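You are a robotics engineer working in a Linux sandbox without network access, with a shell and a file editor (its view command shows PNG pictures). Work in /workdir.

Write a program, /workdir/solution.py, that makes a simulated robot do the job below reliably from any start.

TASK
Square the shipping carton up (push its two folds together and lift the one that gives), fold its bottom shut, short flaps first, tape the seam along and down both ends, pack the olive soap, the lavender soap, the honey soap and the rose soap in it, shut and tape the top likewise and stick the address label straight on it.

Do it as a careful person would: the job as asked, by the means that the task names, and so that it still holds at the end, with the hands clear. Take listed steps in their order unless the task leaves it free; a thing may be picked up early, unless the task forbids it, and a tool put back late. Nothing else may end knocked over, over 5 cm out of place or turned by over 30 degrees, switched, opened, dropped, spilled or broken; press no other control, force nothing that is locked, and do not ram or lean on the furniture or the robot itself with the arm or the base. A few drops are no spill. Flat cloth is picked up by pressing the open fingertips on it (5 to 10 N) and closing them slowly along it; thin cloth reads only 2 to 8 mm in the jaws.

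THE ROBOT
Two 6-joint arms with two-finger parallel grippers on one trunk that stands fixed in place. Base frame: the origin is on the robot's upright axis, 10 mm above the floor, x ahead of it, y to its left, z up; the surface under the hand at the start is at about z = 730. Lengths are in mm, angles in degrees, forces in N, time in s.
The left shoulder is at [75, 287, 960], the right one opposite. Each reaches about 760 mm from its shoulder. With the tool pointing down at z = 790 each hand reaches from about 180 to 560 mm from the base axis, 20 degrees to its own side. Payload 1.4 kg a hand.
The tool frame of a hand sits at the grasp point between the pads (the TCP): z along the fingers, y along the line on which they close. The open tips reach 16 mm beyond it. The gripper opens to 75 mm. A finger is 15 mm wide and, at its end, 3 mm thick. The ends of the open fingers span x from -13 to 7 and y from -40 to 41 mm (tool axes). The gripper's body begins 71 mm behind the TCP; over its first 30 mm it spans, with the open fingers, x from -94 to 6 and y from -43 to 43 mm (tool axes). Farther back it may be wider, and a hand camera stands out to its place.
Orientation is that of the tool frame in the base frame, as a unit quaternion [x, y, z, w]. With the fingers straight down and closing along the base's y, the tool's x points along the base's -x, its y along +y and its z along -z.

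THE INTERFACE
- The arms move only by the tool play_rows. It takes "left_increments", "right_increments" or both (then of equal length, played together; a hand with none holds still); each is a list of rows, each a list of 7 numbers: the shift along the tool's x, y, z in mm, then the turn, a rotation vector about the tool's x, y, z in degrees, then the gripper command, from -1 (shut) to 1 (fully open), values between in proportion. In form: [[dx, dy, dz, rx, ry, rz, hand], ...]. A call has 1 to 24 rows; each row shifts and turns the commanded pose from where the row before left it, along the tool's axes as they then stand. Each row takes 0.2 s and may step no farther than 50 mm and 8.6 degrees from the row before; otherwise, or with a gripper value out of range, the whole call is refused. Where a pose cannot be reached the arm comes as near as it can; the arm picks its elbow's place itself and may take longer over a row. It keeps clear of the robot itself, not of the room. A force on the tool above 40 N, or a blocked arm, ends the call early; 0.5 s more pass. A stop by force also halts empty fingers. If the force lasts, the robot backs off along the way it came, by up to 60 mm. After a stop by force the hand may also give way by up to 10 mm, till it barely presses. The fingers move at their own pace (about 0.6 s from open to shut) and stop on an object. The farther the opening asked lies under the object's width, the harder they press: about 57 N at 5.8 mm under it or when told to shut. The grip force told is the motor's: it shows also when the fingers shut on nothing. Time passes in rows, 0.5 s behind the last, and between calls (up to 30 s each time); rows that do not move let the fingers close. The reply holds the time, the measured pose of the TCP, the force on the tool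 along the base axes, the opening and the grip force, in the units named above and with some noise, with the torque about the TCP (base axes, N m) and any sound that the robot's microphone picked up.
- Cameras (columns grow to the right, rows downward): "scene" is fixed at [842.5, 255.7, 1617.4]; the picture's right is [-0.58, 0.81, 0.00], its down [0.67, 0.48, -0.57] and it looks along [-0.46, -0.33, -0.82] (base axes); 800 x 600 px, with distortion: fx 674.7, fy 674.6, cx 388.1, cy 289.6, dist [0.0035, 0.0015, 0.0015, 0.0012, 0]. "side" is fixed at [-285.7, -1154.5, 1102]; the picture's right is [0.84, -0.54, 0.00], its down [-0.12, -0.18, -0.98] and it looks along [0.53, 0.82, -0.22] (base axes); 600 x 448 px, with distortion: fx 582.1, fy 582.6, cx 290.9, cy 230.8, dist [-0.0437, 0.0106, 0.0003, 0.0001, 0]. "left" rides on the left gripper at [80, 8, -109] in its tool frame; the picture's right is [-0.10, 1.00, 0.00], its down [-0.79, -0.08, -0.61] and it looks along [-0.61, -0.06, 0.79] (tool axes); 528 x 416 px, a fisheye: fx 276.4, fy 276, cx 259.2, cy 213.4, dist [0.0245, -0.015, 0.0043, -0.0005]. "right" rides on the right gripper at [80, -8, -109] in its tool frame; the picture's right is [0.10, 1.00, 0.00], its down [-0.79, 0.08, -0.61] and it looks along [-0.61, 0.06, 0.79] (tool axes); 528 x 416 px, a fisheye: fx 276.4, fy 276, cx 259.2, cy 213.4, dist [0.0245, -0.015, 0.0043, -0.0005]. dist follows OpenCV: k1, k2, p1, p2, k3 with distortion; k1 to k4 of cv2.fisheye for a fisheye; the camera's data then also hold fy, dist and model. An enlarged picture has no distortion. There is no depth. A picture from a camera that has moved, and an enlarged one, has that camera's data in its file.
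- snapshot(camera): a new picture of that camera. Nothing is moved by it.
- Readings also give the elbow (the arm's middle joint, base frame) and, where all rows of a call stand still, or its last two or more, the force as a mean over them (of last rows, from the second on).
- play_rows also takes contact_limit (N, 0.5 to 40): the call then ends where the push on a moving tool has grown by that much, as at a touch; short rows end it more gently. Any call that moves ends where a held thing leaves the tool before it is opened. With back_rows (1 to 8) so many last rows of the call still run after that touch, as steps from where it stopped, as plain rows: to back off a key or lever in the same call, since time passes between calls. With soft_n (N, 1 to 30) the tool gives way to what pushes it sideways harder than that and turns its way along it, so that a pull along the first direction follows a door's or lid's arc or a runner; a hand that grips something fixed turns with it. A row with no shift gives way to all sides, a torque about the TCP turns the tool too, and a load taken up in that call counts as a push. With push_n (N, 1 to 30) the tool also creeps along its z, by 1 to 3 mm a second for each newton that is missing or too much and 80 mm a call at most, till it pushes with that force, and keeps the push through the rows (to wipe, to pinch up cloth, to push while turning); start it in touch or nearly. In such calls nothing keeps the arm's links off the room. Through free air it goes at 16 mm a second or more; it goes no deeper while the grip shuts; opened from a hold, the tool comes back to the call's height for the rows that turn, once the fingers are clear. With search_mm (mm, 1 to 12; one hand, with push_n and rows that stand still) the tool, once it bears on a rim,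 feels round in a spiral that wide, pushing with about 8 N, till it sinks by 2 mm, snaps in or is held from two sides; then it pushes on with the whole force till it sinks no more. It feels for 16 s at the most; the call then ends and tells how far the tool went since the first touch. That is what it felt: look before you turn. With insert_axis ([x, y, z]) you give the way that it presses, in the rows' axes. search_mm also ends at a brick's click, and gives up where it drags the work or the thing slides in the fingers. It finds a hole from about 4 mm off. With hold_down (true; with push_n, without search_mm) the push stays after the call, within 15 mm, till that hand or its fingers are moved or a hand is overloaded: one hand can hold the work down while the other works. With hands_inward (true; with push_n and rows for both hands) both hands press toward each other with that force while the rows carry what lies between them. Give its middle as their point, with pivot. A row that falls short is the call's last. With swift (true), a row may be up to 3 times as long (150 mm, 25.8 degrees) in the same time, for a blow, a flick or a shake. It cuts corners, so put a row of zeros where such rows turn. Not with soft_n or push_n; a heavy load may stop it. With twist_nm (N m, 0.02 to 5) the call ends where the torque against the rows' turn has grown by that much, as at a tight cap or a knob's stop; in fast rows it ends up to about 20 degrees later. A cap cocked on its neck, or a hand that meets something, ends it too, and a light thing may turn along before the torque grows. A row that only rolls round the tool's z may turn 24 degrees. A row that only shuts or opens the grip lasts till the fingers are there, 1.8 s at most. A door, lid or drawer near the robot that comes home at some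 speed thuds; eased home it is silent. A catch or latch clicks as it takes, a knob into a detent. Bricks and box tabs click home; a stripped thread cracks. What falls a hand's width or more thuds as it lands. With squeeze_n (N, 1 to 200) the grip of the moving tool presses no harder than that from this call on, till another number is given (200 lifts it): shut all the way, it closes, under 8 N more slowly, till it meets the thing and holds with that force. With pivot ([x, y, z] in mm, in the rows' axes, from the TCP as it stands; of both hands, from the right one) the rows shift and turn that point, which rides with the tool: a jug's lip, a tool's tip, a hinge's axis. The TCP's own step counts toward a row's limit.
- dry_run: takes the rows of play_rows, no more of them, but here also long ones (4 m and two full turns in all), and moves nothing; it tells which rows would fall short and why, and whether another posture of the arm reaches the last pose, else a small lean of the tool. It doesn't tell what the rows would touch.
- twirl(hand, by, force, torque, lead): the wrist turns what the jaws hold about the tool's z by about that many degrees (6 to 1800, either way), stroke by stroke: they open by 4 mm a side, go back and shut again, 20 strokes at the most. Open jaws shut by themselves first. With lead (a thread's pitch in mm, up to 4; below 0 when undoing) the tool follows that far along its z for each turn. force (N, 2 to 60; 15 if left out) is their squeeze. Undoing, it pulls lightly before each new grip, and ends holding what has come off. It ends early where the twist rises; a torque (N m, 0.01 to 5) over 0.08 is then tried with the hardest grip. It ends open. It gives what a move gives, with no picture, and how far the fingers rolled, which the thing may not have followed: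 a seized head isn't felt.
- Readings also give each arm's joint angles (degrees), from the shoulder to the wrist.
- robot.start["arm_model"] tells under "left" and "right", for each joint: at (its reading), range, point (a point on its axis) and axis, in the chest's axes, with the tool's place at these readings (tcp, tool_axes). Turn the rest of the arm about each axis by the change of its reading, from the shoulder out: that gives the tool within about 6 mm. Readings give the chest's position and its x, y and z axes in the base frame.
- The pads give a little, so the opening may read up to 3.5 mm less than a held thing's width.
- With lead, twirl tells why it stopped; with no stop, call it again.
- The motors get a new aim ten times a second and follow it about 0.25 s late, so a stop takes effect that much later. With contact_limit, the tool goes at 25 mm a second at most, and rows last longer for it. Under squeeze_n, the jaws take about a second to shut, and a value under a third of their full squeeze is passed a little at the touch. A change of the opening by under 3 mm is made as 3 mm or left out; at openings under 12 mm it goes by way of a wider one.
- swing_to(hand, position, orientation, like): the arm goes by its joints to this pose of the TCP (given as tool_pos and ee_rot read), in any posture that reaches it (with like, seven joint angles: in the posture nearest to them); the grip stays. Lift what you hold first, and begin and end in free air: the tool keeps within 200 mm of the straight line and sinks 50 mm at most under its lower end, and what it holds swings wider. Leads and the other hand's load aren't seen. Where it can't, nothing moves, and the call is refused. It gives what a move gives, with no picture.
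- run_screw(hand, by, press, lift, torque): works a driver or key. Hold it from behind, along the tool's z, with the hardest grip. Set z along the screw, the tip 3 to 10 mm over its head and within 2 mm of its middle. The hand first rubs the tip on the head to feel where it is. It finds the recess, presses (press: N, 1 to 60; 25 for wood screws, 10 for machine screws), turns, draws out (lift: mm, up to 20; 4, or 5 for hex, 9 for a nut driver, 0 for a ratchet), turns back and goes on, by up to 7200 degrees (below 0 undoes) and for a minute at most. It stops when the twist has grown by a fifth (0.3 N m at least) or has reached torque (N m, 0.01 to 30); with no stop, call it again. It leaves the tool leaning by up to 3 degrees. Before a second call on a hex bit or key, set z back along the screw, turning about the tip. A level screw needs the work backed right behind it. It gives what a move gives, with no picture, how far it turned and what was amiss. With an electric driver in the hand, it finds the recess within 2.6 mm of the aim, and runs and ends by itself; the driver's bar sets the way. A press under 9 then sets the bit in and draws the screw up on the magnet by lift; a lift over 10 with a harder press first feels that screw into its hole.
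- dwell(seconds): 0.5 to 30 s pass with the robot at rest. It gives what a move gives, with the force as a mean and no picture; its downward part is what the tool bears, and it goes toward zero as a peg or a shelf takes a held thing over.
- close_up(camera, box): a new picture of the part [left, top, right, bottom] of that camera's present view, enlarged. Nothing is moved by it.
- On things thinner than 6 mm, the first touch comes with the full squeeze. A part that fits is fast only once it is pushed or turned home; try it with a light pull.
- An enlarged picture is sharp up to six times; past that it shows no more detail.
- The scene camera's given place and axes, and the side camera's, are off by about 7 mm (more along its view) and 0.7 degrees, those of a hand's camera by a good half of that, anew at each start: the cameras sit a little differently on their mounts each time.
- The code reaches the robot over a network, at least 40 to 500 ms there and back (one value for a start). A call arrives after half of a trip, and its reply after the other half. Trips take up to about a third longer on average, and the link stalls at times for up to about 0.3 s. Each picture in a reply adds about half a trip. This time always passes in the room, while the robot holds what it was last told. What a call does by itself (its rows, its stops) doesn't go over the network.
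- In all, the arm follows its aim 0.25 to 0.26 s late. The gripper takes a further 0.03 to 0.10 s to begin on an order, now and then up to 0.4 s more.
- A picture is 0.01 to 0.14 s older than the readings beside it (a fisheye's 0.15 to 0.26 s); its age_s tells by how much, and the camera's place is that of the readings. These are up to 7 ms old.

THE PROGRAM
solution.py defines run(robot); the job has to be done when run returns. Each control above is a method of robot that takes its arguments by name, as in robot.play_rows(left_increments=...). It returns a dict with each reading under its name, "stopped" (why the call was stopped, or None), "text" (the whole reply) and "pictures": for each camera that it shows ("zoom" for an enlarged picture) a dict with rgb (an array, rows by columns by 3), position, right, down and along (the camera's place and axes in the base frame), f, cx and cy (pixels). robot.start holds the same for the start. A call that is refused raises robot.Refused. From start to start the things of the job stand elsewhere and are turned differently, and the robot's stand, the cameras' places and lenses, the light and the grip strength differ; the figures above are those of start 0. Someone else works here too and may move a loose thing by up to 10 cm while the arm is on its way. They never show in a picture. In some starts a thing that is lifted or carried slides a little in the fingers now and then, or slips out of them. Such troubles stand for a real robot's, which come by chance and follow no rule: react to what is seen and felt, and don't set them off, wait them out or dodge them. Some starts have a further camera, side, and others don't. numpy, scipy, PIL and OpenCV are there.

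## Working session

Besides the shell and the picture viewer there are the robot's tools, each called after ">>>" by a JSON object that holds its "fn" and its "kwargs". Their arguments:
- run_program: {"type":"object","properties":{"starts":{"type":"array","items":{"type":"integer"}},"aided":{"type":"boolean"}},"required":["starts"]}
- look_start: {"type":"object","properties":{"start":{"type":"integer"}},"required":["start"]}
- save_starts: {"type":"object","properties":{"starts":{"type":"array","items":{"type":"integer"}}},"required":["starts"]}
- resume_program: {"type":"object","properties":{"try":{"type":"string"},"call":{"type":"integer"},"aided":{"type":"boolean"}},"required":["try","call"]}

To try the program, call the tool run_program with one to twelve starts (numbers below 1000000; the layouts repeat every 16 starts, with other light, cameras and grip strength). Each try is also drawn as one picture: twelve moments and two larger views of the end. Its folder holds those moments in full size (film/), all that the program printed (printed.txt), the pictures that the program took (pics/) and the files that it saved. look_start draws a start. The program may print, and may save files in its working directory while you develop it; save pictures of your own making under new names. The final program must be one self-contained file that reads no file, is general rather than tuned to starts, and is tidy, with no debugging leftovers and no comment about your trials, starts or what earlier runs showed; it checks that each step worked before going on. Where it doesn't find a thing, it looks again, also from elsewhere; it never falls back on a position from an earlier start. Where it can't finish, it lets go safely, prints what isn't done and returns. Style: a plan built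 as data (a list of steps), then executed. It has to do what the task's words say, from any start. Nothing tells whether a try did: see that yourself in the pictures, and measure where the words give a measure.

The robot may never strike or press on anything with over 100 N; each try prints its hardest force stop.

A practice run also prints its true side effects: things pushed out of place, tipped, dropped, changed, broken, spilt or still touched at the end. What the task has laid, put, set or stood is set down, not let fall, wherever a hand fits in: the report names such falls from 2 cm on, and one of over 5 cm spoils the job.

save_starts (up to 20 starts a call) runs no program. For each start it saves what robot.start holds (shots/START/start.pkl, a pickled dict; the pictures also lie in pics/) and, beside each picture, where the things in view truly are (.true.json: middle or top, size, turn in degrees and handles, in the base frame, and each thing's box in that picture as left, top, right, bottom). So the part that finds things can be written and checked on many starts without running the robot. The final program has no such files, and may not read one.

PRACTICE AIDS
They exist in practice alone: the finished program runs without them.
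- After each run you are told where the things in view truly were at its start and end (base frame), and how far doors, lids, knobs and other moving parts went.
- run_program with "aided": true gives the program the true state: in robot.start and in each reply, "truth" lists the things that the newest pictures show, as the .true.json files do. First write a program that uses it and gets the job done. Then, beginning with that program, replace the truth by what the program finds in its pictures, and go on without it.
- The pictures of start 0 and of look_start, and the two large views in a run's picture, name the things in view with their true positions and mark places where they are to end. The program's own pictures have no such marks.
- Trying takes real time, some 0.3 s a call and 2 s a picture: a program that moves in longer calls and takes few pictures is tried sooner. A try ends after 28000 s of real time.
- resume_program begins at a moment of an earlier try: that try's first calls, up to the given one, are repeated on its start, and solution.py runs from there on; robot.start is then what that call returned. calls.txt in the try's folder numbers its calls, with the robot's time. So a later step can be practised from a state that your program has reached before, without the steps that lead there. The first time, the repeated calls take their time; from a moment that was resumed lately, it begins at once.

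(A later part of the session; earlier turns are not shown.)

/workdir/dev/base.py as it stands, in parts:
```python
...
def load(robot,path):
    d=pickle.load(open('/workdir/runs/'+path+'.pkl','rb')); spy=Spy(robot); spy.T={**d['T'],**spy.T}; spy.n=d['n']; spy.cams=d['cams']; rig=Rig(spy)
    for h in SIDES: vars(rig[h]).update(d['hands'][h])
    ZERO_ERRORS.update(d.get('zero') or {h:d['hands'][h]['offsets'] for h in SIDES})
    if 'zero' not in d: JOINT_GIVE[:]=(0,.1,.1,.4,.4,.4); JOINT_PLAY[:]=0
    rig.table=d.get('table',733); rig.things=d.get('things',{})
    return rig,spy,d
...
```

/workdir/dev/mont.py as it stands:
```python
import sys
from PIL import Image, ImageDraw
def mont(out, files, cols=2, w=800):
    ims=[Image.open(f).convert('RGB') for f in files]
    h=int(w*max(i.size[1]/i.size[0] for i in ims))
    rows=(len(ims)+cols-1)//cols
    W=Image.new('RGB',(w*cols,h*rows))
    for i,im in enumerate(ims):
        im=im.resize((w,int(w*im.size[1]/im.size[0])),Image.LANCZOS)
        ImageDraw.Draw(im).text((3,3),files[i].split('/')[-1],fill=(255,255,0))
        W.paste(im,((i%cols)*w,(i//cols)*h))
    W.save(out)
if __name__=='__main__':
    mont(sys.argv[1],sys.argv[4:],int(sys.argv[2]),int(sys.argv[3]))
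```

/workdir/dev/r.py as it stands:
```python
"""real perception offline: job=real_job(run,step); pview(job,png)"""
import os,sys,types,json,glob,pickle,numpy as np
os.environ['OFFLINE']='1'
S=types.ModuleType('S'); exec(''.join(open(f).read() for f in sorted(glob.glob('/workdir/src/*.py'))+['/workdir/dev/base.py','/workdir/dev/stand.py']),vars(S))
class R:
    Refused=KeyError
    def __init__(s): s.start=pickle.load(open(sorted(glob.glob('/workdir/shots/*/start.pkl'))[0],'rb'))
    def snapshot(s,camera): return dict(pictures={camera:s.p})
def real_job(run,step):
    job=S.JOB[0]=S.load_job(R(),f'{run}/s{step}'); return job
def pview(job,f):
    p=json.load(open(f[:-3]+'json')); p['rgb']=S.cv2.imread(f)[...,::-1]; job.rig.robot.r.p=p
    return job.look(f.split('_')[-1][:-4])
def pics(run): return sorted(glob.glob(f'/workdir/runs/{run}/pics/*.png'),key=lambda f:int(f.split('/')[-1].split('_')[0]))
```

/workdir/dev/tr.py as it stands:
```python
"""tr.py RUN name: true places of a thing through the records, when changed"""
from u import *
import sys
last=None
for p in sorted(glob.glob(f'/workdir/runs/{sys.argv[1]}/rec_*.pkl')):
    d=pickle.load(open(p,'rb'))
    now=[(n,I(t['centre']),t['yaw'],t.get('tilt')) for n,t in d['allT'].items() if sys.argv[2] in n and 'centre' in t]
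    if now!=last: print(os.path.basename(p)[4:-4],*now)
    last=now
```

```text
truly, at the start (base frame, mm): shipping carton middle [412.0, -76.0, 732.0], turned -89.0 degrees; olive soap middle [323.0, 152.0, 747.0], turned 177.0 degrees; shipping carton inside top [372.0, -76.0, 809.0], turned -89.0 degrees; lavender soap middle [348.0, 287.0, 747.0], turned -26.0 degrees; honey soap middle [444.0, 115.0, 747.0], turned -3.0 degrees; rose soap middle [493.0, 283.0, 747.0], turned -161.0 degrees; address label middle [551.0, 151.0, 805.0], turned -89.0 degrees; shipping carton left bottom flap middle [331.0, -42.0, 739.0], turned to 0.0 degrees (shut 90.0, open 0.0); shipping carton front bottom flap middle [328.0, -77.0, 732.0], turned to 0.0 degrees (shut 90.0, open 0.0); shipping carton left wall middle [411.0, -41.0, 739.0], turned to 2.0 degrees (shut 90.0, open 0.0); shipping carton back bottom flap middle [330.0, -227.0, 741.0], turned to 0.0 degrees (shut 90.0, open 0.0); shipping carton back wall middle [414.0, -226.0, 741.0], turned to 178.0 degrees (shut 90.0, open 0.0); shipping carton left top flap middle [491.0, -39.0, 739.0], turned to 0.0 degrees (shut 90.0, open 0.0); shipping carton front top flap middle [496.0, -74.0, 732.0], turned to 0.0 degrees (shut 90.0, open 0.0); shipping carton right bottom flap middle [335.0, -262.0, 735.0], turned to -0.0 degrees (shut 90.0, open 0.0); shipping carton right wall middle [415.0, -261.0, 735.0], turned to 2.0 degrees (shut 90.0, open 0.0)
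truly, at the end (base frame, mm): shipping carton middle [532.0, -100.0, 778.0], turned -51.0 degrees; olive soap middle [524.0, -181.0, 754.0], turned -53.0 degrees; shipping carton inside top [473.0, -149.0, 738.0], turned -51.0 degrees; lavender soap middle [444.0, -107.0, 754.0], turned -50.0 degrees; honey soap middle [516.0, -189.0, 787.0], turned -51.0 degrees; rose soap middle [451.0, -109.0, 787.0], turned 131.0 degrees; address label middle [429.0, -158.0, 825.0], turned -139.0 degrees; shipping carton back top flap middle [447.0, -178.0, 823.0], turned to 90.2 degrees (shut 90.0, open 0.0); shipping carton back wall middle [417.0, -202.0, 778.0], turned to 92.6 degrees (shut 90.0, open 0.0); shipping carton right top flap middle [520.0, -210.0, 820.0], turned to 89.9 degrees (shut 90.0, open 0.0); shipping carton left top flap middle [429.0, -93.0, 820.0], turned to 89.9 degrees (shut 90.0, open 0.0); shipping carton front top flap middle [502.0, -124.0, 823.0], turned to 90.2 degrees (shut 90.0, open 0.0); shipping carton back bottom flap middle [447.0, -178.0, 732.0], turned to 90.0 degrees (shut 90.0, open 0.0); shipping carton right wall middle [545.0, -238.0, 778.0], turned to 87.4 degrees (shut 90.0, open 0.0); shipping carton left wall middle [404.0, -64.0, 778.0], turned to 87.4 degrees (shut 90.0, open 0.0); red tape gun middle [465.0, -467.0, 759.0], turned 12.0 degrees
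truly, parts that move: shipping carton left bottom flap turns from 90 (shut) to 0 (open) degrees: 0 at the start, 0 to 120.2 on the way, 89.7 at the end; shipping carton front bottom flap turns from 90 (shut) to 0 (open) degrees: 0 at the start, -1.8 to 90.3 on the way, 90 at the end; shipping carton left wall turns from 90 (shut) to 0 (open) degrees: 2 at the start, 2 to 135 on the way, 87.4 at the end; shipping carton back bottom flap turns from 90 (shut) to 0 (open) degrees: 0 at the start, -5.9 to 90.3 on the way, 90 at the end; shipping carton back wall turns from 90 (shut) to 0 (open) degrees: 178 at the start, 45 to 178 on the way, 92.6 at the end; shipping carton left top flap turns from 90 (shut) to 0 (open) degrees: 0 at the start, 0 to 101 on the way, 89.9 at the end; shipping carton front top flap turns from 90 (shut) to 0 (open) degrees: 0 at the start, -0.8 to 90.3 on the way, 90.2 at the end; shipping carton right bottom flap turns from 90 (shut) to 0 (open) degrees: -0 at the start, -0 to 126 on the way, 89.7 at the end

start 216: the program ran to its end; ended at 1310 s after 724 calls; force stops 0; side effects: none; picture: runs/105_start216/film.png
truly, at the start (base frame, mm): shipping carton middle [393.0, -225.0, 737.0], turned -97.0 degrees; olive soap middle [328.0, -25.0, 751.0], turned -4.0 degrees; shipping carton inside top [354.0, -220.0, 813.0], turned -97.0 degrees; lavender soap middle [314.0, 105.0, 751.0], turned 53.0 degrees; honey soap middle [452.0, -41.0, 751.0], turned -11.0 degrees; rose soap middle [459.0, 60.0, 751.0], turned -23.0 degrees; address label middle [564.0, -20.0, 810.0], turned -97.0 degrees; shipping carton left bottom flap middle [318.0, -180.0, 743.0], turned to 0.0 degrees (shut 90.0, open 0.0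); shipping carton front bottom flap middle [310.0, -214.0, 737.0], turned to 0.0 degrees (shut 90.0, open 0.0); shipping carton left wall middle [397.0, -190.0, 743.0], turned to 2.0 degrees (shut 90.0, open 0.0); shipping carton back bottom flap middle [291.0, -363.0, 746.0], turned to 0.0 degrees (shut 90.0, open 0.0); shipping carton left top flap middle [477.0, -201.0, 743.0], turned to 0.0 degrees (shut 90.0, open 0.0); shipping carton front top flap middle [476.0, -236.0, 737.0], turned to 0.0 degrees (shut 90.0, open 0.0); shipping carton back wall middle [374.0, -374.0, 746.0], turned to 178.0 degrees (shut 90.0, open 0.0); shipping carton right bottom flap middle [290.0, -398.0, 739.0], turned to -0.0 degrees (shut 90.0, open 0.0); shipping carton right wall middle [369.0, -409.0, 739.0], turned to 2.0 degrees (shut 90.0, open 0.0)
truly, at the end (base frame, mm): shipping carton middle [478.0, -200.0, 782.0], turned -59.0 degrees; olive soap middle [448.0, -270.0, 758.0], turned 123.0 degrees; shipping carton inside top [413.0, -240.0, 743.0], turned -59.0 degrees; lavender soap middle [399.0, -182.0, 759.0], turned -56.0 degrees; honey soap middle [457.0, -279.0, 791.0], turned 122.0 degrees; rose soap middle [397.0, -196.0, 791.0], turned 124.0 degrees; address label middle [367.0, -237.0, 830.0], turned -148.0 degrees; shipping carton back top flap middle [383.0, -266.0, 828.0], turned to 90.2 degrees (shut 90.0, open 0.0); shipping carton back wall middle [351.0, -286.0, 782.0], turned to 92.6 degrees (shut 90.0, open 0.0); shipping carton left top flap middle [378.0, -179.0, 824.0], turned to 89.9 degrees (shut 90.0, open 0.0); shipping carton right top flap middle [451.0, -307.0, 824.0], turned to 89.9 degrees (shut 90.0, open 0.0); shipping carton front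 top flap middle [446.0, -220.0, 828.0], turned to 90.2 degrees (shut 90.0, open 0.0); shipping carton left wall middle [356.0, -147.0, 782.0], turned to 87.4 degrees (shut 90.0, open 0.0); shipping carton back bottom flap middle [383.0, -266.0, 737.0], turned to 90.0 degrees (shut 90.0, open 0.0); shipping carton right wall middle [473.0, -339.0, 782.0], turned to 87.4 degrees (shut 90.0, open 0.0); shipping carton left bottom flap middle [378.0, -179.0, 740.0], turned to 89.7 degrees (shut 90.0, open 0.0)
truly, parts that move: shipping carton left bottom flap turns from 90 (shut) to 0 (open) degrees: 0 at the start, 0 to 118.7 on the way, 89.7 at the end; shipping carton front bottom flap turns from 90 (shut) to 0 (open) degrees: 0 at the start, -1.9 to 90.3 on the way, 90 at the end; shipping carton left wall turns from 90 (shut) to 0 (open) degrees: 2 at the start, 2 to 134.8 on the way, 87.4 at the end; shipping carton back bottom flap turns from 90 (shut) to 0 (open) degrees: 0 at the start, -6.4 to 90.3 on the way, 90 at the end; shipping carton left top flap turns from 90 (shut) to 0 (open) degrees: 0 at the start, 0 to 101.1 on the way, 89.9 at the end; shipping carton front top flap turns from 90 (shut) to 0 (open) degrees: 0 at the start, -1.6 to 90.3 on the way, 90.2 at the end; shipping carton back wall turns from 90 (shut) to 0 (open) degrees: 178 at the start, 45.2 to 178 on the way, 92.6 at the end; shipping carton right bottom flap turns from 90 (shut) to 0 (open) degrees: -0 at the start, -0 to 132.7 on the way, 89.7 at the end
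Could not move the soaps out of the way: stopped in row 1 (left hand): the held thing left the tool; the commanded pose is now the measured one

start 217: the program ran to its end; ended at 1187 s after 651 calls; force stops 0; side effects: none; picture: runs/105_start217/film.png
truly, at the start (base frame, mm): olive soap middle [471.0, 233.0, 754.0], turned -67.0 degrees; shipping carton inside top [427.0, 37.0, 816.0], turned -77.0 degrees; lavender soap middle [287.0, 339.0, 754.0], turned -73.0 degrees; honey soap middle [432.0, 400.0, 754.0], turned 10.0 degrees; rose soap middle [332.0, 203.0, 754.0], turned -107.0 degrees; address label middle [553.0, 299.0, 813.0], turned -77.0 degrees; shipping carton left bottom flap middle [380.0, 62.0, 746.0], turned to 0.0 degrees (shut 90.0, open 0.0); shipping carton front bottom flap middle [384.0, 27.0, 740.0], turned to 0.0 degrees (shut 90.0, open 0.0); shipping carton left wall middle [458.0, 81.0, 746.0], turned to 2.0 degrees (shut 90.0, open 0.0); shipping carton back bottom flap middle [419.0, -119.0, 749.0], turned to 0.0 degrees (shut 90.0, open 0.0); shipping carton right bottom flap middle [431.0, -152.0, 742.0], turned to -0.0 degrees (shut 90.0, open 0.0); shipping carton back wall middle [501.0, -99.0, 749.0], turned to 178.0 degrees (shut 90.0, open 0.0); shipping carton left top flap middle [536.0, 99.0, 746.0], turned to 0.0 degrees (shut 90.0, open 0.0); shipping carton front top flap middle [548.0, 66.0, 740.0], turned to 0.0 degrees (shut 90.0, open 0.0); shipping carton right wall middle [509.0, -134.0, 742.0], turned to 2.0 degrees (shut 90.0, open 0.0); label feeder middle [590.0, 308.0, 775.0], turned -77.0 degrees
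truly, at the end (base frame, mm): shipping carton middle [542.0, -88.0, 785.0], turned -53.0 degrees; olive soap middle [517.0, -177.0, 762.0], turned 127.0 degrees; shipping carton inside top [481.0, -135.0, 746.0], turned -53.0 degrees; lavender soap middle [462.0, -91.0, 762.0], turned -51.0 degrees; honey soap middle [527.0, -170.0, 795.0], turned 127.0 degrees; rose soap middle [458.0, -87.0, 795.0], turned 129.0 degrees; address label middle [432.0, -139.0, 833.0], turned -143.0 degrees; shipping carton back top flap middle [453.0, -161.0, 831.0], turned to 90.2 degrees (shut 90.0, open 0.0); shipping carton back wall middle [423.0, -185.0, 785.0], turned to 91.4 degrees (shut 90.0, open 0.0); shipping carton right top flap middle [527.0, -195.0, 827.0], turned to 89.9 degrees (shut 90.0, open 0.0); shipping carton left top flap middle [438.0, -77.0, 827.0], turned to 89.9 degrees (shut 90.0, open 0.0); shipping carton front top flap middle [512.0, -112.0, 831.0], turned to 90.2 degrees (shut 90.0, open 0.0); shipping carton back bottom flap middle [453.0, -161.0, 740.0], turned to 90.0 degrees (shut 90.0, open 0.0); shipping carton right wall middle [550.0, -225.0, 785.0], turned to 88.6 degrees (shut 90.0, open 0.0); shipping carton left wall middle [414.0, -48.0, 785.0], turned to 88.6 degrees (shut 90.0, open 0.0); label feeder middle [590.0, 308.0, 775.0], turned -77.0 degrees
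truly, parts that move: shipping carton left bottom flap turns from 90 (shut) to 0 (open) degrees: 0 at the start, 0 to 126.1 on the way, 89.7 at the end; shipping carton front bottom flap turns from 90 (shut) to 0 (open) degrees: 0 at the start, -1.8 to 90.3 on the way, 90 at the end; shipping carton left wall turns from 90 (shut) to 0 (open) degrees: 2 at the start, 2 to 135 on the way, 88.6 at the end; shipping carton back bottom flap turns from 90 (shut) to 0 (open) degrees: 0 at the start, -4.2 to 90.3 on the way, 90 at the end; shipping carton right bottom flap turns from 90 (shut) to 0 (open) degrees: -0 at the start, -0 to 132 on the way, 89.7 at the end; shipping carton back wall turns from 90 (shut) to 0 (open) degrees: 178 at the start, 45 to 178 on the way, 91.4 at the end; shipping carton left top flap turns from 90 (shut) to 0 (open) degrees: 0 at the start, 0 to 101 on the way, 89.9 at the end; shipping carton front top flap turns from 90 (shut) to 0 (open) degrees: 0 at the start, -1.3 to 90.3 on the way, 90.2 at the end

start 220: the program ran to its end; ended at 909 s after 403 calls; force stops 0; side effects: so carton back bottom is still touched; so gun is still touched; picture: runs/105_start220/film.png
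truly, at the start (base frame, mm): olive soap middle [591.0, 196.0, 750.0], turned 173.0 degrees; shipping carton inside top [508.0, -110.0, 812.0], turned -116.0 degrees; lavender soap middle [419.0, 137.0, 750.0], turned 16.0 degrees; honey soap middle [568.0, 60.0, 750.0], turned 77.0 degrees; rose soap middle [496.0, 291.0, 750.0], turned 67.0 degrees; address label middle [704.0, 11.0, 809.0], turned -95.0 degrees; shipping carton back bottom flap middle [403.0, -226.0, 744.0], turned to 0.0 degrees (shut 90.0, open 0.0); shipping carton right bottom flap middle [391.0, -259.0, 738.0], turned to -0.0 degrees (shut 90.0, open 0.0); shipping carton front bottom flap middle [468.0, -91.0, 735.0], turned to 0.0 degrees (shut 90.0, open 0.0); shipping carton left bottom flap middle [487.0, -61.0, 742.0], turned to 0.0 degrees (shut 90.0, open 0.0); shipping carton back wall middle [478.0, -262.0, 744.0], turned to 178.0 degrees (shut 90.0, open 0.0); shipping carton right wall middle [463.0, -294.0, 738.0], turned to 2.0 degrees (shut 90.0, open 0.0); shipping carton left wall middle [559.0, -96.0, 742.0], turned to 2.0 degrees (shut 90.0, open 0.0)
truly, at the end (base frame, mm): shipping carton middle [195.0, 196.0, 672.0], turned -90.0 degrees; olive soap middle [445.0, 383.0, 750.0], turned -112.0 degrees; lavender soap middle [542.0, 401.0, 750.0], turned 90.0 degrees; honey soap middle [581.0, 263.0, 750.0], turned -110.0 degrees; rose soap middle [496.0, 291.0, 750.0], turned 67.0 degrees; address label middle [705.0, 11.0, 809.0], turned -95.0 degrees; red tape gun middle [251.0, -322.0, 938.0], turned 179.0 degrees; shipping carton back wall middle [269.0, 212.0, 806.0], turned to 90.2 degrees (shut 90.0, open 0.0); shipping carton back bottom flap middle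 [195.0, 213.0, 811.0], turned to 54.3 degrees (shut 90.0, open 0.0); shipping carton back top flap middle [343.0, 207.0, 766.0], turned to -0.1 degrees (shut 90.0, open 0.0); shipping carton left bottom flap middle [194.0, 280.0, 750.0], turned to 87.2 degrees (shut 90.0, open 0.0); shipping carton left wall middle [232.0, 315.0, 725.0], turned to 89.8 degrees (shut 90.0, open 0.0); shipping carton right bottom flap middle [194.0, 133.0, 769.0], turned to 87.4 degrees (shut 90.0, open 0.0); shipping carton left top flap middle [302.0, 310.0, 687.0], turned to 0.9 degrees (shut 90.0, open 0.0); shipping carton front bottom flap middle [149.0, 203.0, 731.0], turned to 51.7 degrees (shut 90.0, open 0.0); shipping carton right wall middle [232.0, 93.0, 753.0], turned to 89.8 degrees (shut 90.0, open 0.0)
truly, parts that move: shipping carton back bottom flap turns from 90 (shut) to 0 (open) degrees: 0 at the start, -4.4 to 90.3 on the way, 54.3 at the end; shipping carton right bottom flap turns from 90 (shut) to 0 (open) degrees: -0 at the start, -0 to 131.6 on the way, 87.4 at the end; shipping carton front bottom flap turns from 90 (shut) to 0 (open) degrees: 0 at the start, -1.8 to 90.3 on the way, 51.7 at the end; shipping carton left bottom flap turns from 90 (shut) to 0 (open) degrees: 0 at the start, 0 to 119.4 on the way, 87.2 at the end; shipping carton back wall turns from 90 (shut) to 0 (open) degrees: 178 at the start, 45 to 178 on the way, 90.2 at the end; shipping carton right wall turns from 90 (shut) to 0 (open) degrees: 2 at the start, 2 to 135 on the way, 89.8 at the end; shipping carton left wall turns from 90 (shut) to 0 (open) degrees: 2 at the start, 2 to 135 on the way, 89.8 at the end; shipping carton back top flap turns from 90 (shut) to 0 (open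) degrees: 0 at the start, -0.1 to 2.9 on the way, -0.1 at the end
Could not move the soaps out of the way: the olive has been moved
Could not tape the bottom: the tape gun is not in the fingers
Could not tape the bottom: the carton is not to be made out
Could not tape the bottom: the carton is not to be made out
Could not tape the bottom: the carton is not to be made out
Could not tape the bottom: the carton is not to be made out
Could not tape the bottom: the carton is not to be made out
Could not tape the bottom: no camera gets a good view
Could not tape the bottom: no camera gets a good view
```

```bash
cd /workdir; cp -r src old/src_105; R=runs/105_start220; grep site $R/log.txt; sed -n '/^#10/,$p' $R/log.txt | cut -c1-190 | head -60; grep -c TROUBLE runs/105_*/log.txt | tr '\n' ' '; ls $R/*.png | tr '\n' ' '; cd dev; python3 tr.py 105_start220 gun; python3 tr.py 105_start220 inside; cat ../src/g_gun.py
```

```text
  site shut 510,-160 -52 d 20 1
  site turn 470,-215 -78 d 5
  site pack 470,80 -114 d 7
  site square 485,-80 -88 d 999
  site stand 485,-80 -88 d 4
#10 [232] 493s fold the long bottom flaps
   lag 13
   aside 30,0,20 25
  [248] carton r 510,-147,-52 d 6,3,1 a 90,0,90,90 true 90,-1,90,90 sh 87/89 q 79/1
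  [260] carton l 507,-149,-55 d 0,-3,-3 a 88,54,88,50 true 88,52,88,53 sh 87/88 q 86/4
#11 [261] 559s tape the bottom
  [265] gun r d 2,0,0 q 96/1
  slide r 566,-513,761 0,0,36 at 31,0,30 tilt 45
  [270] gun r d 1,-1,0 q 51/1
[272] slide |r 578,-571,765 e-3,0,0 0d F-1,1,0 w21.9
[274] slid |r 516,-562,765 e1,0,0 1d F1,0,1 w21.9
  [280] gun r d 4,1,-1 q 96/1
  [284] gun r d -1,-1,0 q 76/1
  [288] held -25,-6,11 q 51/0
   hold 22 1,-2,31
  [296] held 338,239,-86 q 5/3
TROUBLE [296] the tape gun is not in the fingers @tape>see_held_gun
  [308] carton r 255,-83,0 d -197,-170,56 a 90,90,72,88 true ?,87,?,87 sh 87/90 q 22/1
  [312] carton l 208,-43,7 d -47,40,7 a 92,90,84,88 true 52,87,53,87 sh 87/90 q 17/8
  [315] carton l 220,-18,-17 d 14,24,-24 a 92,92,84,90 true 52,87,53,87 sh 87/90 q 18/7
TROUBLE [315] the carton is not to be made out @
  [322] held 274,169,-98 q 4/2
  [326] carton l 199,32,7 d -35,42,24 a 82,92,86,90 true 52,87,56,88 sh 87/90 q 25/8
  [329] carton r 190,54,-3 d -6,23,-10 a 56,80,92,90 true ?,87,?,? sh 87/90 q 16/8
  [332] carton r 239,211,-96 d 41,159,87 a -46,86,20,16 true 87,?,87,52 sh 87/90 q 21/3
TROUBLE [332] the carton is not to be made out @
  [342] carton r 204,493,161 d -276,-66,78 a -46,86,42,24 true ?,87,?,? sh 138/90 q 25/1
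  [345] carton l 176,582,172 d 56,-76,11 a 34,92,-46,2 true ?,87,?,? sh 67/90 q 25/0
  [348] carton l 194,578,177 d -18,2,4 a -44,92,-50,4 true ?,87,?,? sh 77/90 q 25/0
TROUBLE [348] the carton is not to be made out @
  [352] the left upper arm leant on something, up to 5 N
  [358] carton l 204,565,173 d -11,12,-4 a -48,70,-46,-2 true ?,87,?,? sh 81/90 q 27/0
  [361] carton l 139,532,-169 d 60,41,18 a -38,66,-28,-14 true ?,87,?,? sh 87/90 q 26/0
  [362] the left upper arm leant on something, up to 8 N
  [364] carton r 141,541,-178 d -4,-8,-10 a -28,32,4,6 true ?,87,?,? sh 85/90 q 21/2
TROUBLE [364] the carton is not to be made out @
  [368] the left upper arm leant on something, up to 5 N
  [369] the left upper arm leant on something, up to 5 N
  [375] carton l 44,585,-176 d 96,-46,2 a -50,30,-48,4 true ?,87,?,? sh 99/90 q 30/0
  [378] carton l 26,575,177 d 18,9,-7 a -50,20,-50,-14 true ?,87,?,? sh 71/90 q 28/0
  [381] carton l 12,571,175 d 14,4,-2 a -20,24,-46,-2 true ?,87,?,? sh 73/90 q 28/0
TROUBLE [381] the carton is not to be made out @
  [386] left SHORT: row 2 (row 2: joint 4 at its end (1 is at the shoulder); short by 23.0 mm and 4.0 degrees)
  [390] held 240,51,-94 q 1/0
TROUBLE [391] no camera gets a good view @see_carton>watch
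  [396] held 240,50,-94 q 1/0
TROUBLE [397] no camera gets a good view @see_carton>watch
  [402] held 240,50,-94 q 1/0
GAVE UP
runs/105_start203/log.txt:0 runs/105_start205/log.txt:0 runs/105_start206/log.txt:1 runs/105_start207/log.txt:3 runs/105_start208/log.txt:1 runs/105_start210/log.txt:0 runs/105_start211/log.txt:0 runs/105_start213/log.txt:0 runs/105_start215/log.txt:0 runs/105_start216/log.txt:1 runs/105_start217/log.txt:0 runs/105_start220/log.txt:9 runs/105_start220/000_scene_fail.png runs/105_start220/001_scene_leave.png runs/105_start220/002_scene_leave.png runs/105_start220/003_scene_leave.png runs/105_start220/004_scene_bent.png runs/105_start220/005_scene_pinched.png runs/105_start220/006_scene_towed.png runs/105_start220/007_scene_short.png runs/105_start220/008_scene_short.png runs/105_start220/009_scene_wedge.png runs/105_start220/010_scene_near55.png runs/105_start220/011_scene_both.png runs/105_start220/012_scene_slide.png runs/105_start220/013_scene_slid.png runs/105_start220/014_scene_fail.png runs/105_start220/015_scene_fail.png runs/105_start220/016_scene_fail.png runs/105_start220/017_scene_fail.png runs/105_start220/018_scene_fail.png runs/105_start220/019_scene_fail.png runs/105_start220/020_scene_fail.png runs/105_start220/021_scene_fail.png runs/105_start220/film.png 0058_survey ('red tape gun', '609,-560,763', 4.0, 0)
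0280_gun ('red tape gun', '533,-528,763', 33.0, 0)
0288_held ('red tape gun', '534,-527,834', 34.0, 1)
0296_held ('red tape gun', '655,-310,883', 77.0, 105)
0308_carton ('red tape gun', '421,-286,1051', -66.0, 46)
0312_carton ('red tape gun', '421,-286,1050', -66.0, 46)
0322_held ('red tape gun', '617,-475,791', 33.0, 12)
0326_carton ('red tape gun', '240,-322,940', 179.0, 78)
0329_carton ('red tape gun', '215,-30,897', 87.0, 74)
0332_carton ('red tape gun', '184,-19,972', 109.0, 69)
0342_carton ('red tape gun', '139,135,1073', 140.0, 27)
0345_carton ('red tape gun', '145,140,1057', 137.0, 28)
0348_carton ('red tape gun', '148,142,1050', 135.0, 29)
0358_carton ('red tape gun', '256,-320,936', 177.0, 85)
0364_carton ('red tape gun', '137,361,954', 115.0, 72)
0375_carton ('red tape gun', '261,-321,937', 178.0, 86)
0390_held ('red tape gun', '619,-459,797', 35.0, 14)
0396_held ('red tape gun', '624,-459,798', 35.0, 15)
0402_held ('red tape gun', '627,-458,798', 35.0, 15)
0058_survey


# ---------------------------------------------------------------- handling the tape gun

ROLLER, GUN_MIDDLE = vec(220, -33, 29), vec(100, 10, 27)  # in the gun's frame
GUN_BALLS = np.array([(x, 0, 29, 20) for x in (-60, -25, 10, 45)] + [(195, -15, 29, 32)]
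                     + [(115 + 30 * cs(a), 25 + 30 * sn(a), 29, 36) for a in range(0, 360, 60)])
GUN_PARTS = [*GUN_RED, *GUN_ROLL, *drum(ROLLER[:2], 12, 3, 55), block(HERE, (40, -20, 0), (150, 40, 3)),
             block(HERE, (150, -35, 0), (205, 0, 3))]
GUN_PLATE = np.array([(40, -18, 0), (226, -38, 0), (146, 40, 0), (40, 40, 0)], float)
GUN_WEB = block(pose((160, 55, 0), rotv(Z * -56)), (0, -1, 5), (104, 1, 53))
GUN_LOOKS = [(red_look, GUN_RED + drum((115, 25), 36, 4, 8)), (orange_look, GUN_ROLL + [GUN_WEB])]
GUN_STANCES = [HERE, shift(0, 0, 21) @ turn(Y, -4) @ turn(X, 180) @ shift(0, 0, -29),  # on its plate, its hub or either edge
               shift(0, 0, 37) @ turn(Y, -21) @ turn(X, -90), shift(0, 0, 20) @ turn(Y, -6.6) @ turn(X, 90)]
GUN_CORNERS = np.vstack([corners(solid) for solid in GUN_PARTS])
HUB = np.array([(115, 25, 54) + 36.5 * level(a) for a in range(0, 360, 10)])
GUN_GRASP = pose((32, 0, 25), rotv(Y * -20) @ axes(-Z, -Y))
TIPPED = [rotv(X * -90), rotv(Y * 15) @ rotv(X * -90), rotv(X * -35), rotv(X * 35)]  # it then sinks onto its edge, or its plate


def gun_grasps():
    """The poses in which a hand fits round the gun's handle, roller or roll, and how much each is disliked."""
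    holds = [((x, 0, 29), across, (32 - x) / 20) for x in (-50, -30, -12, 14, 32) for across in (Y, Z)]
    holds += [(ROLLER, Z, 6)] + [(ROLLER + up * Z, level(a), 8 + abs(a - 35) / 10) for up in (-12, 12) for a in range(-10, 111, 15)]
    holds += [((115, 25, 29) + 38 * level(a), Z, 4) for a in range(0, 360, 45)]
    grasps = np.array([touching(at, rotv(across * angle) @ axes(np.cross(across, X + Z), way * across), (0, 0, 2))
                       for at, across, _ in holds for way in (-1, 1) for angle in range(0, 360, 9)])
    own = opened(FINGERS, 75, PALM)
    fits = (distance(carried(grasps, own[:, :3]), GUN_PARTS) - own[:, 3]).min(1) > 7
    return grasps[fits], np.repeat([dislike for *_, dislike in holds], 80)[fits]


SLIDING_GRASPS, SLIDING_DISLIKES = gun_grasps()


def pick_marks(rig, guns):
    """How easily the right hand comes down on the gun's handle, in each of some places."""
    low = guns @ GUN_GRASP
    return Room(rig.table, rig.solids("gun")).ease("right", np.stack([shift(0, 0, 60) @ low, low], 1), 60)


def hold_gun(hand, held):
    hand.take("gun", held, 4.2, GUN_MIDDLE, GUN_BALLS)


def gun_seat(view, tool):
    """The gun's pose in the tool's axes, by its red hub, or None where that does not show."""
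    def seat(values):
        return inv(GUN_GRASP) @ turn(Y, values[1], GUN_GRASP[:3, 3]) @ turn(Z, values[2], GUN_GRASP[:3, 3]) @ shift(values[0])

    layer = evidence(view, lambda *tint: 2 * np.maximum(red_look(*tint), 0) - 1)
    values, shown, amiss = fit([view], [[layer]], lambda v: [[apply(tool @ seat(v), HUB)]], (0, 0, 0), (4, 4, 3), 25)
    log_held(JOB[0], view, values, shown, amiss)
    return seat(values) if shown > 0.35 and amiss < 0.2 else None


def see_held_gun(job):
    """See how the gun sits in the fingers."""
    hand = job.rig["right"]
    view = job.look("right")
    seat = gun_seat(view, view.place @ inv(hand.mount @ hand.mount_error))
    check(17 < hand.width < 27 and seat is not None, "the tape gun is not in the fingers")
    hold_gun(hand, seat)


def fallen_gun(scene, views, middle):
    """The pose of the gun near a point, however it lies, and the shares of its outline that speak for and against it."""
    layers = [scene.layers("gun", views, look, middle) for look, _ in GUN_LOOKS]
    layers[0] = [np.maximum(layer, evidence(view, red_look)) for view, layer in zip(views, layers[0])]  # nothing else is so red
    windows = [(Window(view, layer, middle, 300), np.array([corners(solid) for solid in solids]))
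               for own, (_, solids) in zip(layers, GUN_LOOKS) for view, layer in zip(views, own)]

    def inside(gun):
        return np.concatenate([[0]] + [window.cover(apply(gun, parts), [apply(gun, GUN_PLATE)]) for window, parts in windows])

    def likeness(gun):
        return inside(gun).sum()

    guns = []
    for stance in GUN_STANCES:
        stance = pose(-apply(stance, GUN_MIDDLE) * (1, 1, 0)) @ stance
        shapes = [([np.maximum(layer, -0.2) for layer in own], moved(solids, stance)) for own, (_, solids) in zip(layers, GUN_LOOKS)]
        starts = [search(views, shapes, (30, 50), scene.rig.table, np.add.outer(middle[:2], (-200, 200)), yaws)
                  for yaws in np.arange(0, 360, 10).reshape(12, -1)]
        for start in sorted(starts, key=lambda T: -likeness(T @ stance))[:3]:
            guns.append(slid(start, climb(lambda v: likeness(slid(start, v) @ stance), (0, 0, 0), (10, 10, 8), 5)) @ stance)
    gun = max(guns, key=likeness)
    return gun, np.maximum(inside(gun), 0).mean(), np.mean(inside(gun) < -0.5)


def see_gun(job):
    """Find the gun. After a mishap it may have fallen, and lie anywhere and in any way."""
    scene = job.scene
    if not job.attempt and not job.gun_amiss:
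        job.see("gun", ["right"])
        return scene["gun"]
    job.gun_amiss = True
    for _ in range(4):
        middle, points, views = apply(scene["gun"], GUN_MIDDLE), apply(scene["gun"], GUN_BALLS[:, :3]), []
        for _ in range(2):
            views.append(job.watch(SIDES, points, 68, 350, views))
        gun, shown, amiss = fallen_gun(scene, views, middle)
        log_fit(scene, "gun", views, scene["gun"], gun, shown, amiss)
        if shown < 0.15 or amiss > shown / 2:
            views += job.overview()
            red = [np.maximum(layer, 0) for layer in scene.layers("gun", views, red_look)]
            gun = search(views, [(red, GUN_RED)], (35, 51), job.rig.table, ((100, 1000), (-950, 400)))
        scene.note("gun", gun)
        if shown > 0.25 and amiss < shown / 4 and np.linalg.norm(apply(gun, GUN_MIDDLE) - middle) < 90:
            return gun
    raise Trouble("the tape gun is not to be made out")


def gun_room(job, guns):
    """How far the gun keeps off other things in each of some poses, and how far its heavy part lies inside the table's edges."""
    balls = carried(guns, GUN_BALLS[:, :3])
    return (distance(balls, job.rig.solids("gun")) - GUN_BALLS[:, 3]).min(1), job.scene.inland(balls[:, 2:]).min(1)


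def gun_on_table(rig, middle, R):
    gun = touching(middle, R, GUN_MIDDLE)
    return shift(0, 0, rig.table - apply(gun, GUN_CORNERS)[:, 2].min()) @ gun


def gun_stages(job, start, goal):
    """Poses into which the gun might be slid, turned or tipped, and how much is left to do from each to a goal."""
    middle, aim = apply(start, GUN_MIDDLE), apply(goal, GUN_MIDDLE)
    yaw, wanted = heading(start[:, 0]), heading(goal[:, 0])
    spots = [*np.linspace(middle, aim, 3), *(middle + far * level(way) for far in (80, 170) for way in range(0, 360, 45))]
    attitudes = [rotv(Z * -yaw) @ start[:3, :3]] + (TIPPED if start[2, 2] < 0.5 else [])
    stages = np.array([gun_on_table(job.rig, spot, rotv(Z * (yaw + by)) @ attitude) for spot, by, attitude
                       in product(spots, (0, wanted - yaw, -120, -90, -60, -30, 30, 60, 90, 120), attitudes)][1:])
    middles = stages @ pose(GUN_MIDDLE)
    clear, inland = gun_room(job, stages)
    return stages, (np.linalg.norm(middles[:, :2, 3] - aim[:2], axis=1) / 12 + np.abs(wrap(yaws_of(stages) - wanted)) / 6
                    + 30 * np.arccos(np.clip(stages[:, 2, 2], -1, 1)) + np.maximum(from_base("right", middles) - 430, 0) / 12
                    + wanting(clear, 10, 80) + wanting(inland, -20, 60))


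def skids(start, places):
    """How far the gun's heavy part goes sideways on the way to each of some places. Led by the roller, it only trails."""
    heel = vec(80, 10, 29)
    along = (places + start)[:, :3, :3] @ (ROLLER - heel)
    return np.abs(np.cross(along, carried(places, [heel])[:, 0] - apply(start, heel))[:, 2]) / (np.linalg.norm(along, axis=1) + 1)


def gun_way(job, goals, dislike):
    """The hand, its path and the gun's new pose, to bring the gun to the best of some goals or nearer to it; else None."""
    rig, start = job.rig, job.scene["gun"]
    room, choices = Room(rig.table, rig.solids("gun")), []
    stages, rest = gun_stages(job, start, goals[dislike.argmin()])
    low = start @ SLIDING_GRASPS
    downs = np.stack([shift(0, 0, 60) @ low, low], 1)
    for places, dislikes in ((goals, dislike - dislike.min()), (stages, rest - rest.min())):
        places, dislikes = places[dislikes < 100], dislikes[dislikes < 100]
        tipping = np.abs(places[:, 2, :3] - start[2, :3]).max(1) > 0.05  # only the handle gives hold enough for that
        foremost = np.where(tipping, 50, np.where((skids(start, places) > 12) & (abs(start[2, 2]) > 0.5), 200, 300))
        for side in SIDES:
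            first = room.ease(side, downs, 75) - 99 * (np.abs(low[:, 2, 1]) > 0.1)
            liked = first - SLIDING_DISLIKES - 8 * low[:, 2, 2]
            for k in np.flatnonzero(first > 3)[::1 + (first > 3).sum() // 60]:
                last = room.ease(side, (places @ SLIDING_GRASPS[k])[:, None], 75) - 99 * (SLIDING_GRASPS[k, 0, 3] > foremost)
                costs = dislikes - liked[k] + np.maximum(0, first[k] - last)
                choices += [(costs[j], side, k, places[j]) for j in np.flatnonzero(last > 3)]
        for _, side, k, place in sorted(choices, key=lambda choice: choice[0])[:400]:
            middles = [blend(start @ pose(GUN_MIDDLE), place @ pose(GUN_MIDDLE), s) for s in np.linspace(0, 1, 7)]
            guns = np.array([gun_on_table(rig, T[:3, 3], T[:3, :3]) for T in middles])
            path = np.array([downs[k, 0], *guns @ SLIDING_GRASPS[k], place @ SLIDING_GRASPS[k] @ shift(0, 0, -80)])
            clear = all(gaps.min() > min(gaps[0] - 4, gaps[-1] - 4, 8) for gaps in gun_room(job, guns))
            if clear and room.ease(side, [path], 75)[0] > 1:
                log('  slide', side[0], I(apply(place, GUN_MIDDLE)), I(logr(place[:3, :3])), 'at', I(SLIDING_GRASPS[k][:3, 3]), 'tilt', round(math.degrees(math.acos(-low[k, 2, 2]))))
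                return side, path, place
    return None


def slide_gun(job, goals, dislike):
    rig, way = job.rig, gun_way(job, goals, dislike)
    if not way:
        job.gun_amiss = True
        return job.rake("gun", [GUN_MIDDLE, (10, 0, 29), (-45, 0, 29), ROLLER])
    side, path, place = way
    job.approach({side: path}, 75)
    if not job.gun_amiss and (inv(job.scene["gun"]) @ path[1])[0, 3] < 100:  # from farther forward its handle does not show
        job.confirm(side, "gun")
    rig.move({side: path[1]}, speed=60)
    rig.grip({side: 0})
    DEV(job, 'slide', [side], path[1][:3, 3], 420)
    check(rig[side].width > 15, "the tape gun is not in the fingers")
    rig.move({side: path[2:-1]}, speed=80, spin=30)
    DEV(job, 'slid', [side], path[-2][:3, 3], 420)
    job.scene.note("gun", place)
    rig.grip({side: 75})
    rig.move({side: path[-1]}, speed=80)


def docks(job):
    """Places round the gun's own from which the right hand can take it as the taping needs, and how much each is disliked."""
    moves = np.array(list(product(range(-120, 121, 30), range(-90, 91, 30), range(-20, 81, 10))))
    places = np.array([slid(job.sites["gun"], move) for move in moves])
    clear, inland = gun_room(job, places)
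    return places, (np.abs(moves) @ (0.03, 0.03, 0.05) + 3 * wanting(pick_marks(job.rig, places), 10, 22)
                    + wanting(clear, 15, 90) + wanting(inland, 0, 40))


def take_gun(job):
    """Take the gun as the taping needs it; where it does not lie so that the wrist can, turn it first."""
    rig, hand, scene = job.rig, job.rig["right"], job.scene
    if hand.holds == "gun":
        return
    for least in (8, *[3] * 8):
        job.sites.setdefault("gun", see_gun(job))
        if scene["gun"][2, 2] > 0.9 and pick_marks(rig, scene["gun"][None])[0] > least:
            break
        slide_gun(job, *docks(job))
    else:
        raise Trouble("the tape gun does not come within reach")
    job.hover("right", "gun", GUN_GRASP, 60)
    rig.move({"right": scene["gun"] @ GUN_GRASP}, speed=80)
    rig.grip({"right": 0})
    check(17 < hand.width < 27, "the tape gun is not in the fingers")
    job.sites.setdefault("dock", scene["gun"])
    scene.forget("gun")
    hold_gun(hand, inv(GUN_GRASP))
    rig.move({"right": shift(0, 0, 70) @ hand.goal}, speed=80)
    see_held_gun(job)
    job.gun_amiss = False


def put_gun_down(job):
    rig, hand, place = job.rig, job.rig["right"], job.sites["dock"]
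    rig.travel("right", shift(0, 0, 70) @ place @ inv(hand.held))
    see_held_gun(job)
    low = place @ inv(hand.held)
    rig.move({"right": shift(0, 0, 15) @ low}, speed=80)
    rig.move({"right": low}, speed=30)
    hand.release()
    rig.move({"right": low})
    rig.grip({"right": 60})
    rig.move({"right": shift(0, 0, 60) @ low})
    job.scene.note("gun", place)
    job.scene.find("gun", [job.look("right")], place)


def secure_gun(job):
    """Pick the gun up and lay it aside, if it has fallen."""
    if job.gun_amiss:
        take_gun(job)
        put_gun_down(job)


def return_gun(job):
    """Leave the gun as it was found."""
    moves, middle = np.array(list(product((0, -15, 15), (0, -15, 15), (0, -7, 7)))), pose(GUN_MIDDLE)
    home = job.sites["gun"] @ middle
    for allowed in (20, 24, 28, 32, 36, 40):
        if np.all(apart(see_gun(job) @ middle, home) < vec(1, 0.5) * allowed):
            return
        slide_gun(job, np.array([slid(home, move) for move in moves]) @ inv(middle), np.abs(moves) @ (0.3, 0.3, 0.6))
    raise Trouble("the tape gun does not lie as it did")
```

View /workdir/runs/105_start220/film.png

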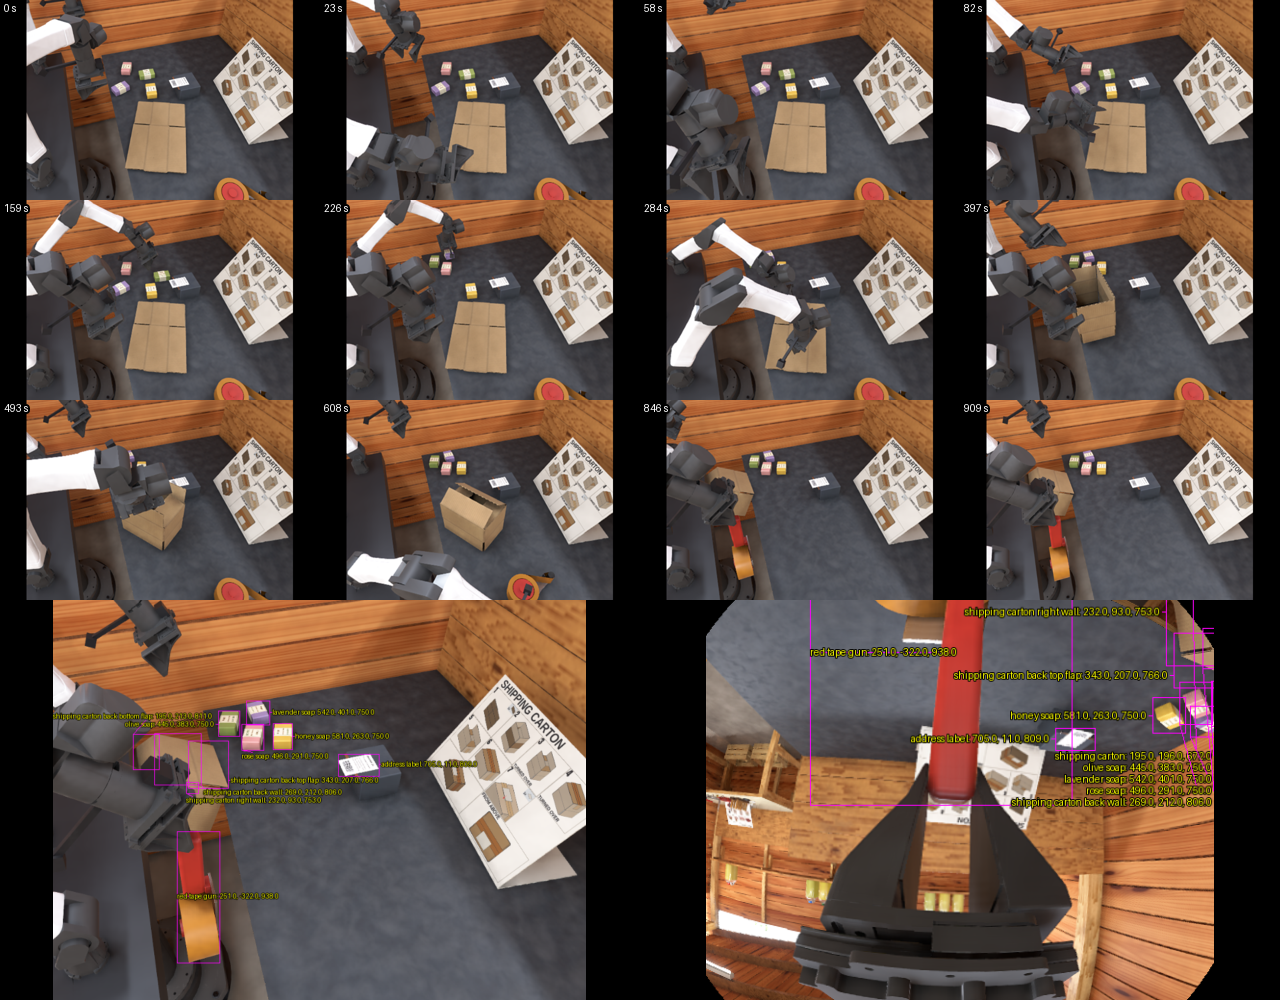

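```bash
cd /workdir; R=runs/105_start220; python3 - <<'E'
import pickle,cv2,numpy as np,sys
sys.path.insert(0,'dev')
from r import S
np.set_printoptions(suppress=True,precision=1)
for n in ('0288','0296','0322'):
    d=pickle.load(open(f'runs/105_start220/rec_{n}_held.pkl','rb')); cv2.imwrite(f'/tmp/h{n}.png',cv2.imdecode(d['views'][0]['rgb'],1)[...,::-1]); h=d['hands']['right']; print(n,h['width'],h['force'],h['read'][:3,3], {k:v for k,v in d['allT']['red tape gun'].items() if k!='box'})
E
sed -n '286,308p' $R/calls.txt | tr '\n' ';'; python3 dev/mont.py dev/m.png 3 520 /tmp/h0288.png /tmp/h0296.png /tmp/h0322.png $R/014_scene_fail.png $R/015_scene_fail.png
```

```text
0288 21.9 [-1.  -0.2 -5.1] [ 510.7 -557.6  825.6] {'name': 'red tape gun', 'centre': [534.0, -527.0, 834.0], 'size': [307.0, 125.0, 58.0], 'yaw': 34.0, 'tilt': 1, 'foot_top_z': [802.0, 866.0], 'handles': [[466.0, -593.0, 833.0]], 'n': 288}
0296 21.8 [-3.1  0.8 -4.5] [ 639.7 -345.  1017.7] {'name': 'red tape gun', 'centre': [655.0, -310.0, 883.0], 'size': [307.0, 125.0, 58.0], 'yaw': 77.0, 'tilt': 105, 'foot_top_z': [716.0, 1050.0], 'handles': [[639.0, -329.0, 975.0]], 'n': 296}
0322 21.8 [-4.   3.4 -2.9] [ 509.5 -558.8  825.7] {'name': 'red tape gun', 'centre': [617.0, -475.0, 791.0], 'size': [307.0, 125.0, 58.0], 'yaw': 33.0, 'tilt': 12, 'foot_top_z': [731.0, 851.0], 'handles': [[550.0, -540.0, 810.0]], 'n': 322}
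286 609.3 s play_rows;287 611.6 s play_rows;288 612.1 s snapshot;289 615.9 s play_rows;290 617.4 s play_rows;291 620.8 s play_rows;292 622.5 s play_rows;293 623.9 s play_rows;294 629.9 s play_rows;295 631.7 s play_rows;296 632.2 s snapshot;297 633.0 s close_up;298 635.6 s play_rows;299 638.4 s play_rows;300 639.6 s play_rows;301 642.8 s play_rows;302 648.7 s play_rows;303 650.4 s play_rows;304 655.6 s play_rows;305 656.9 s swing_to;306 660.5 s play_rows;307 662.0 s dwell;308 662.4 s snapshot;
```

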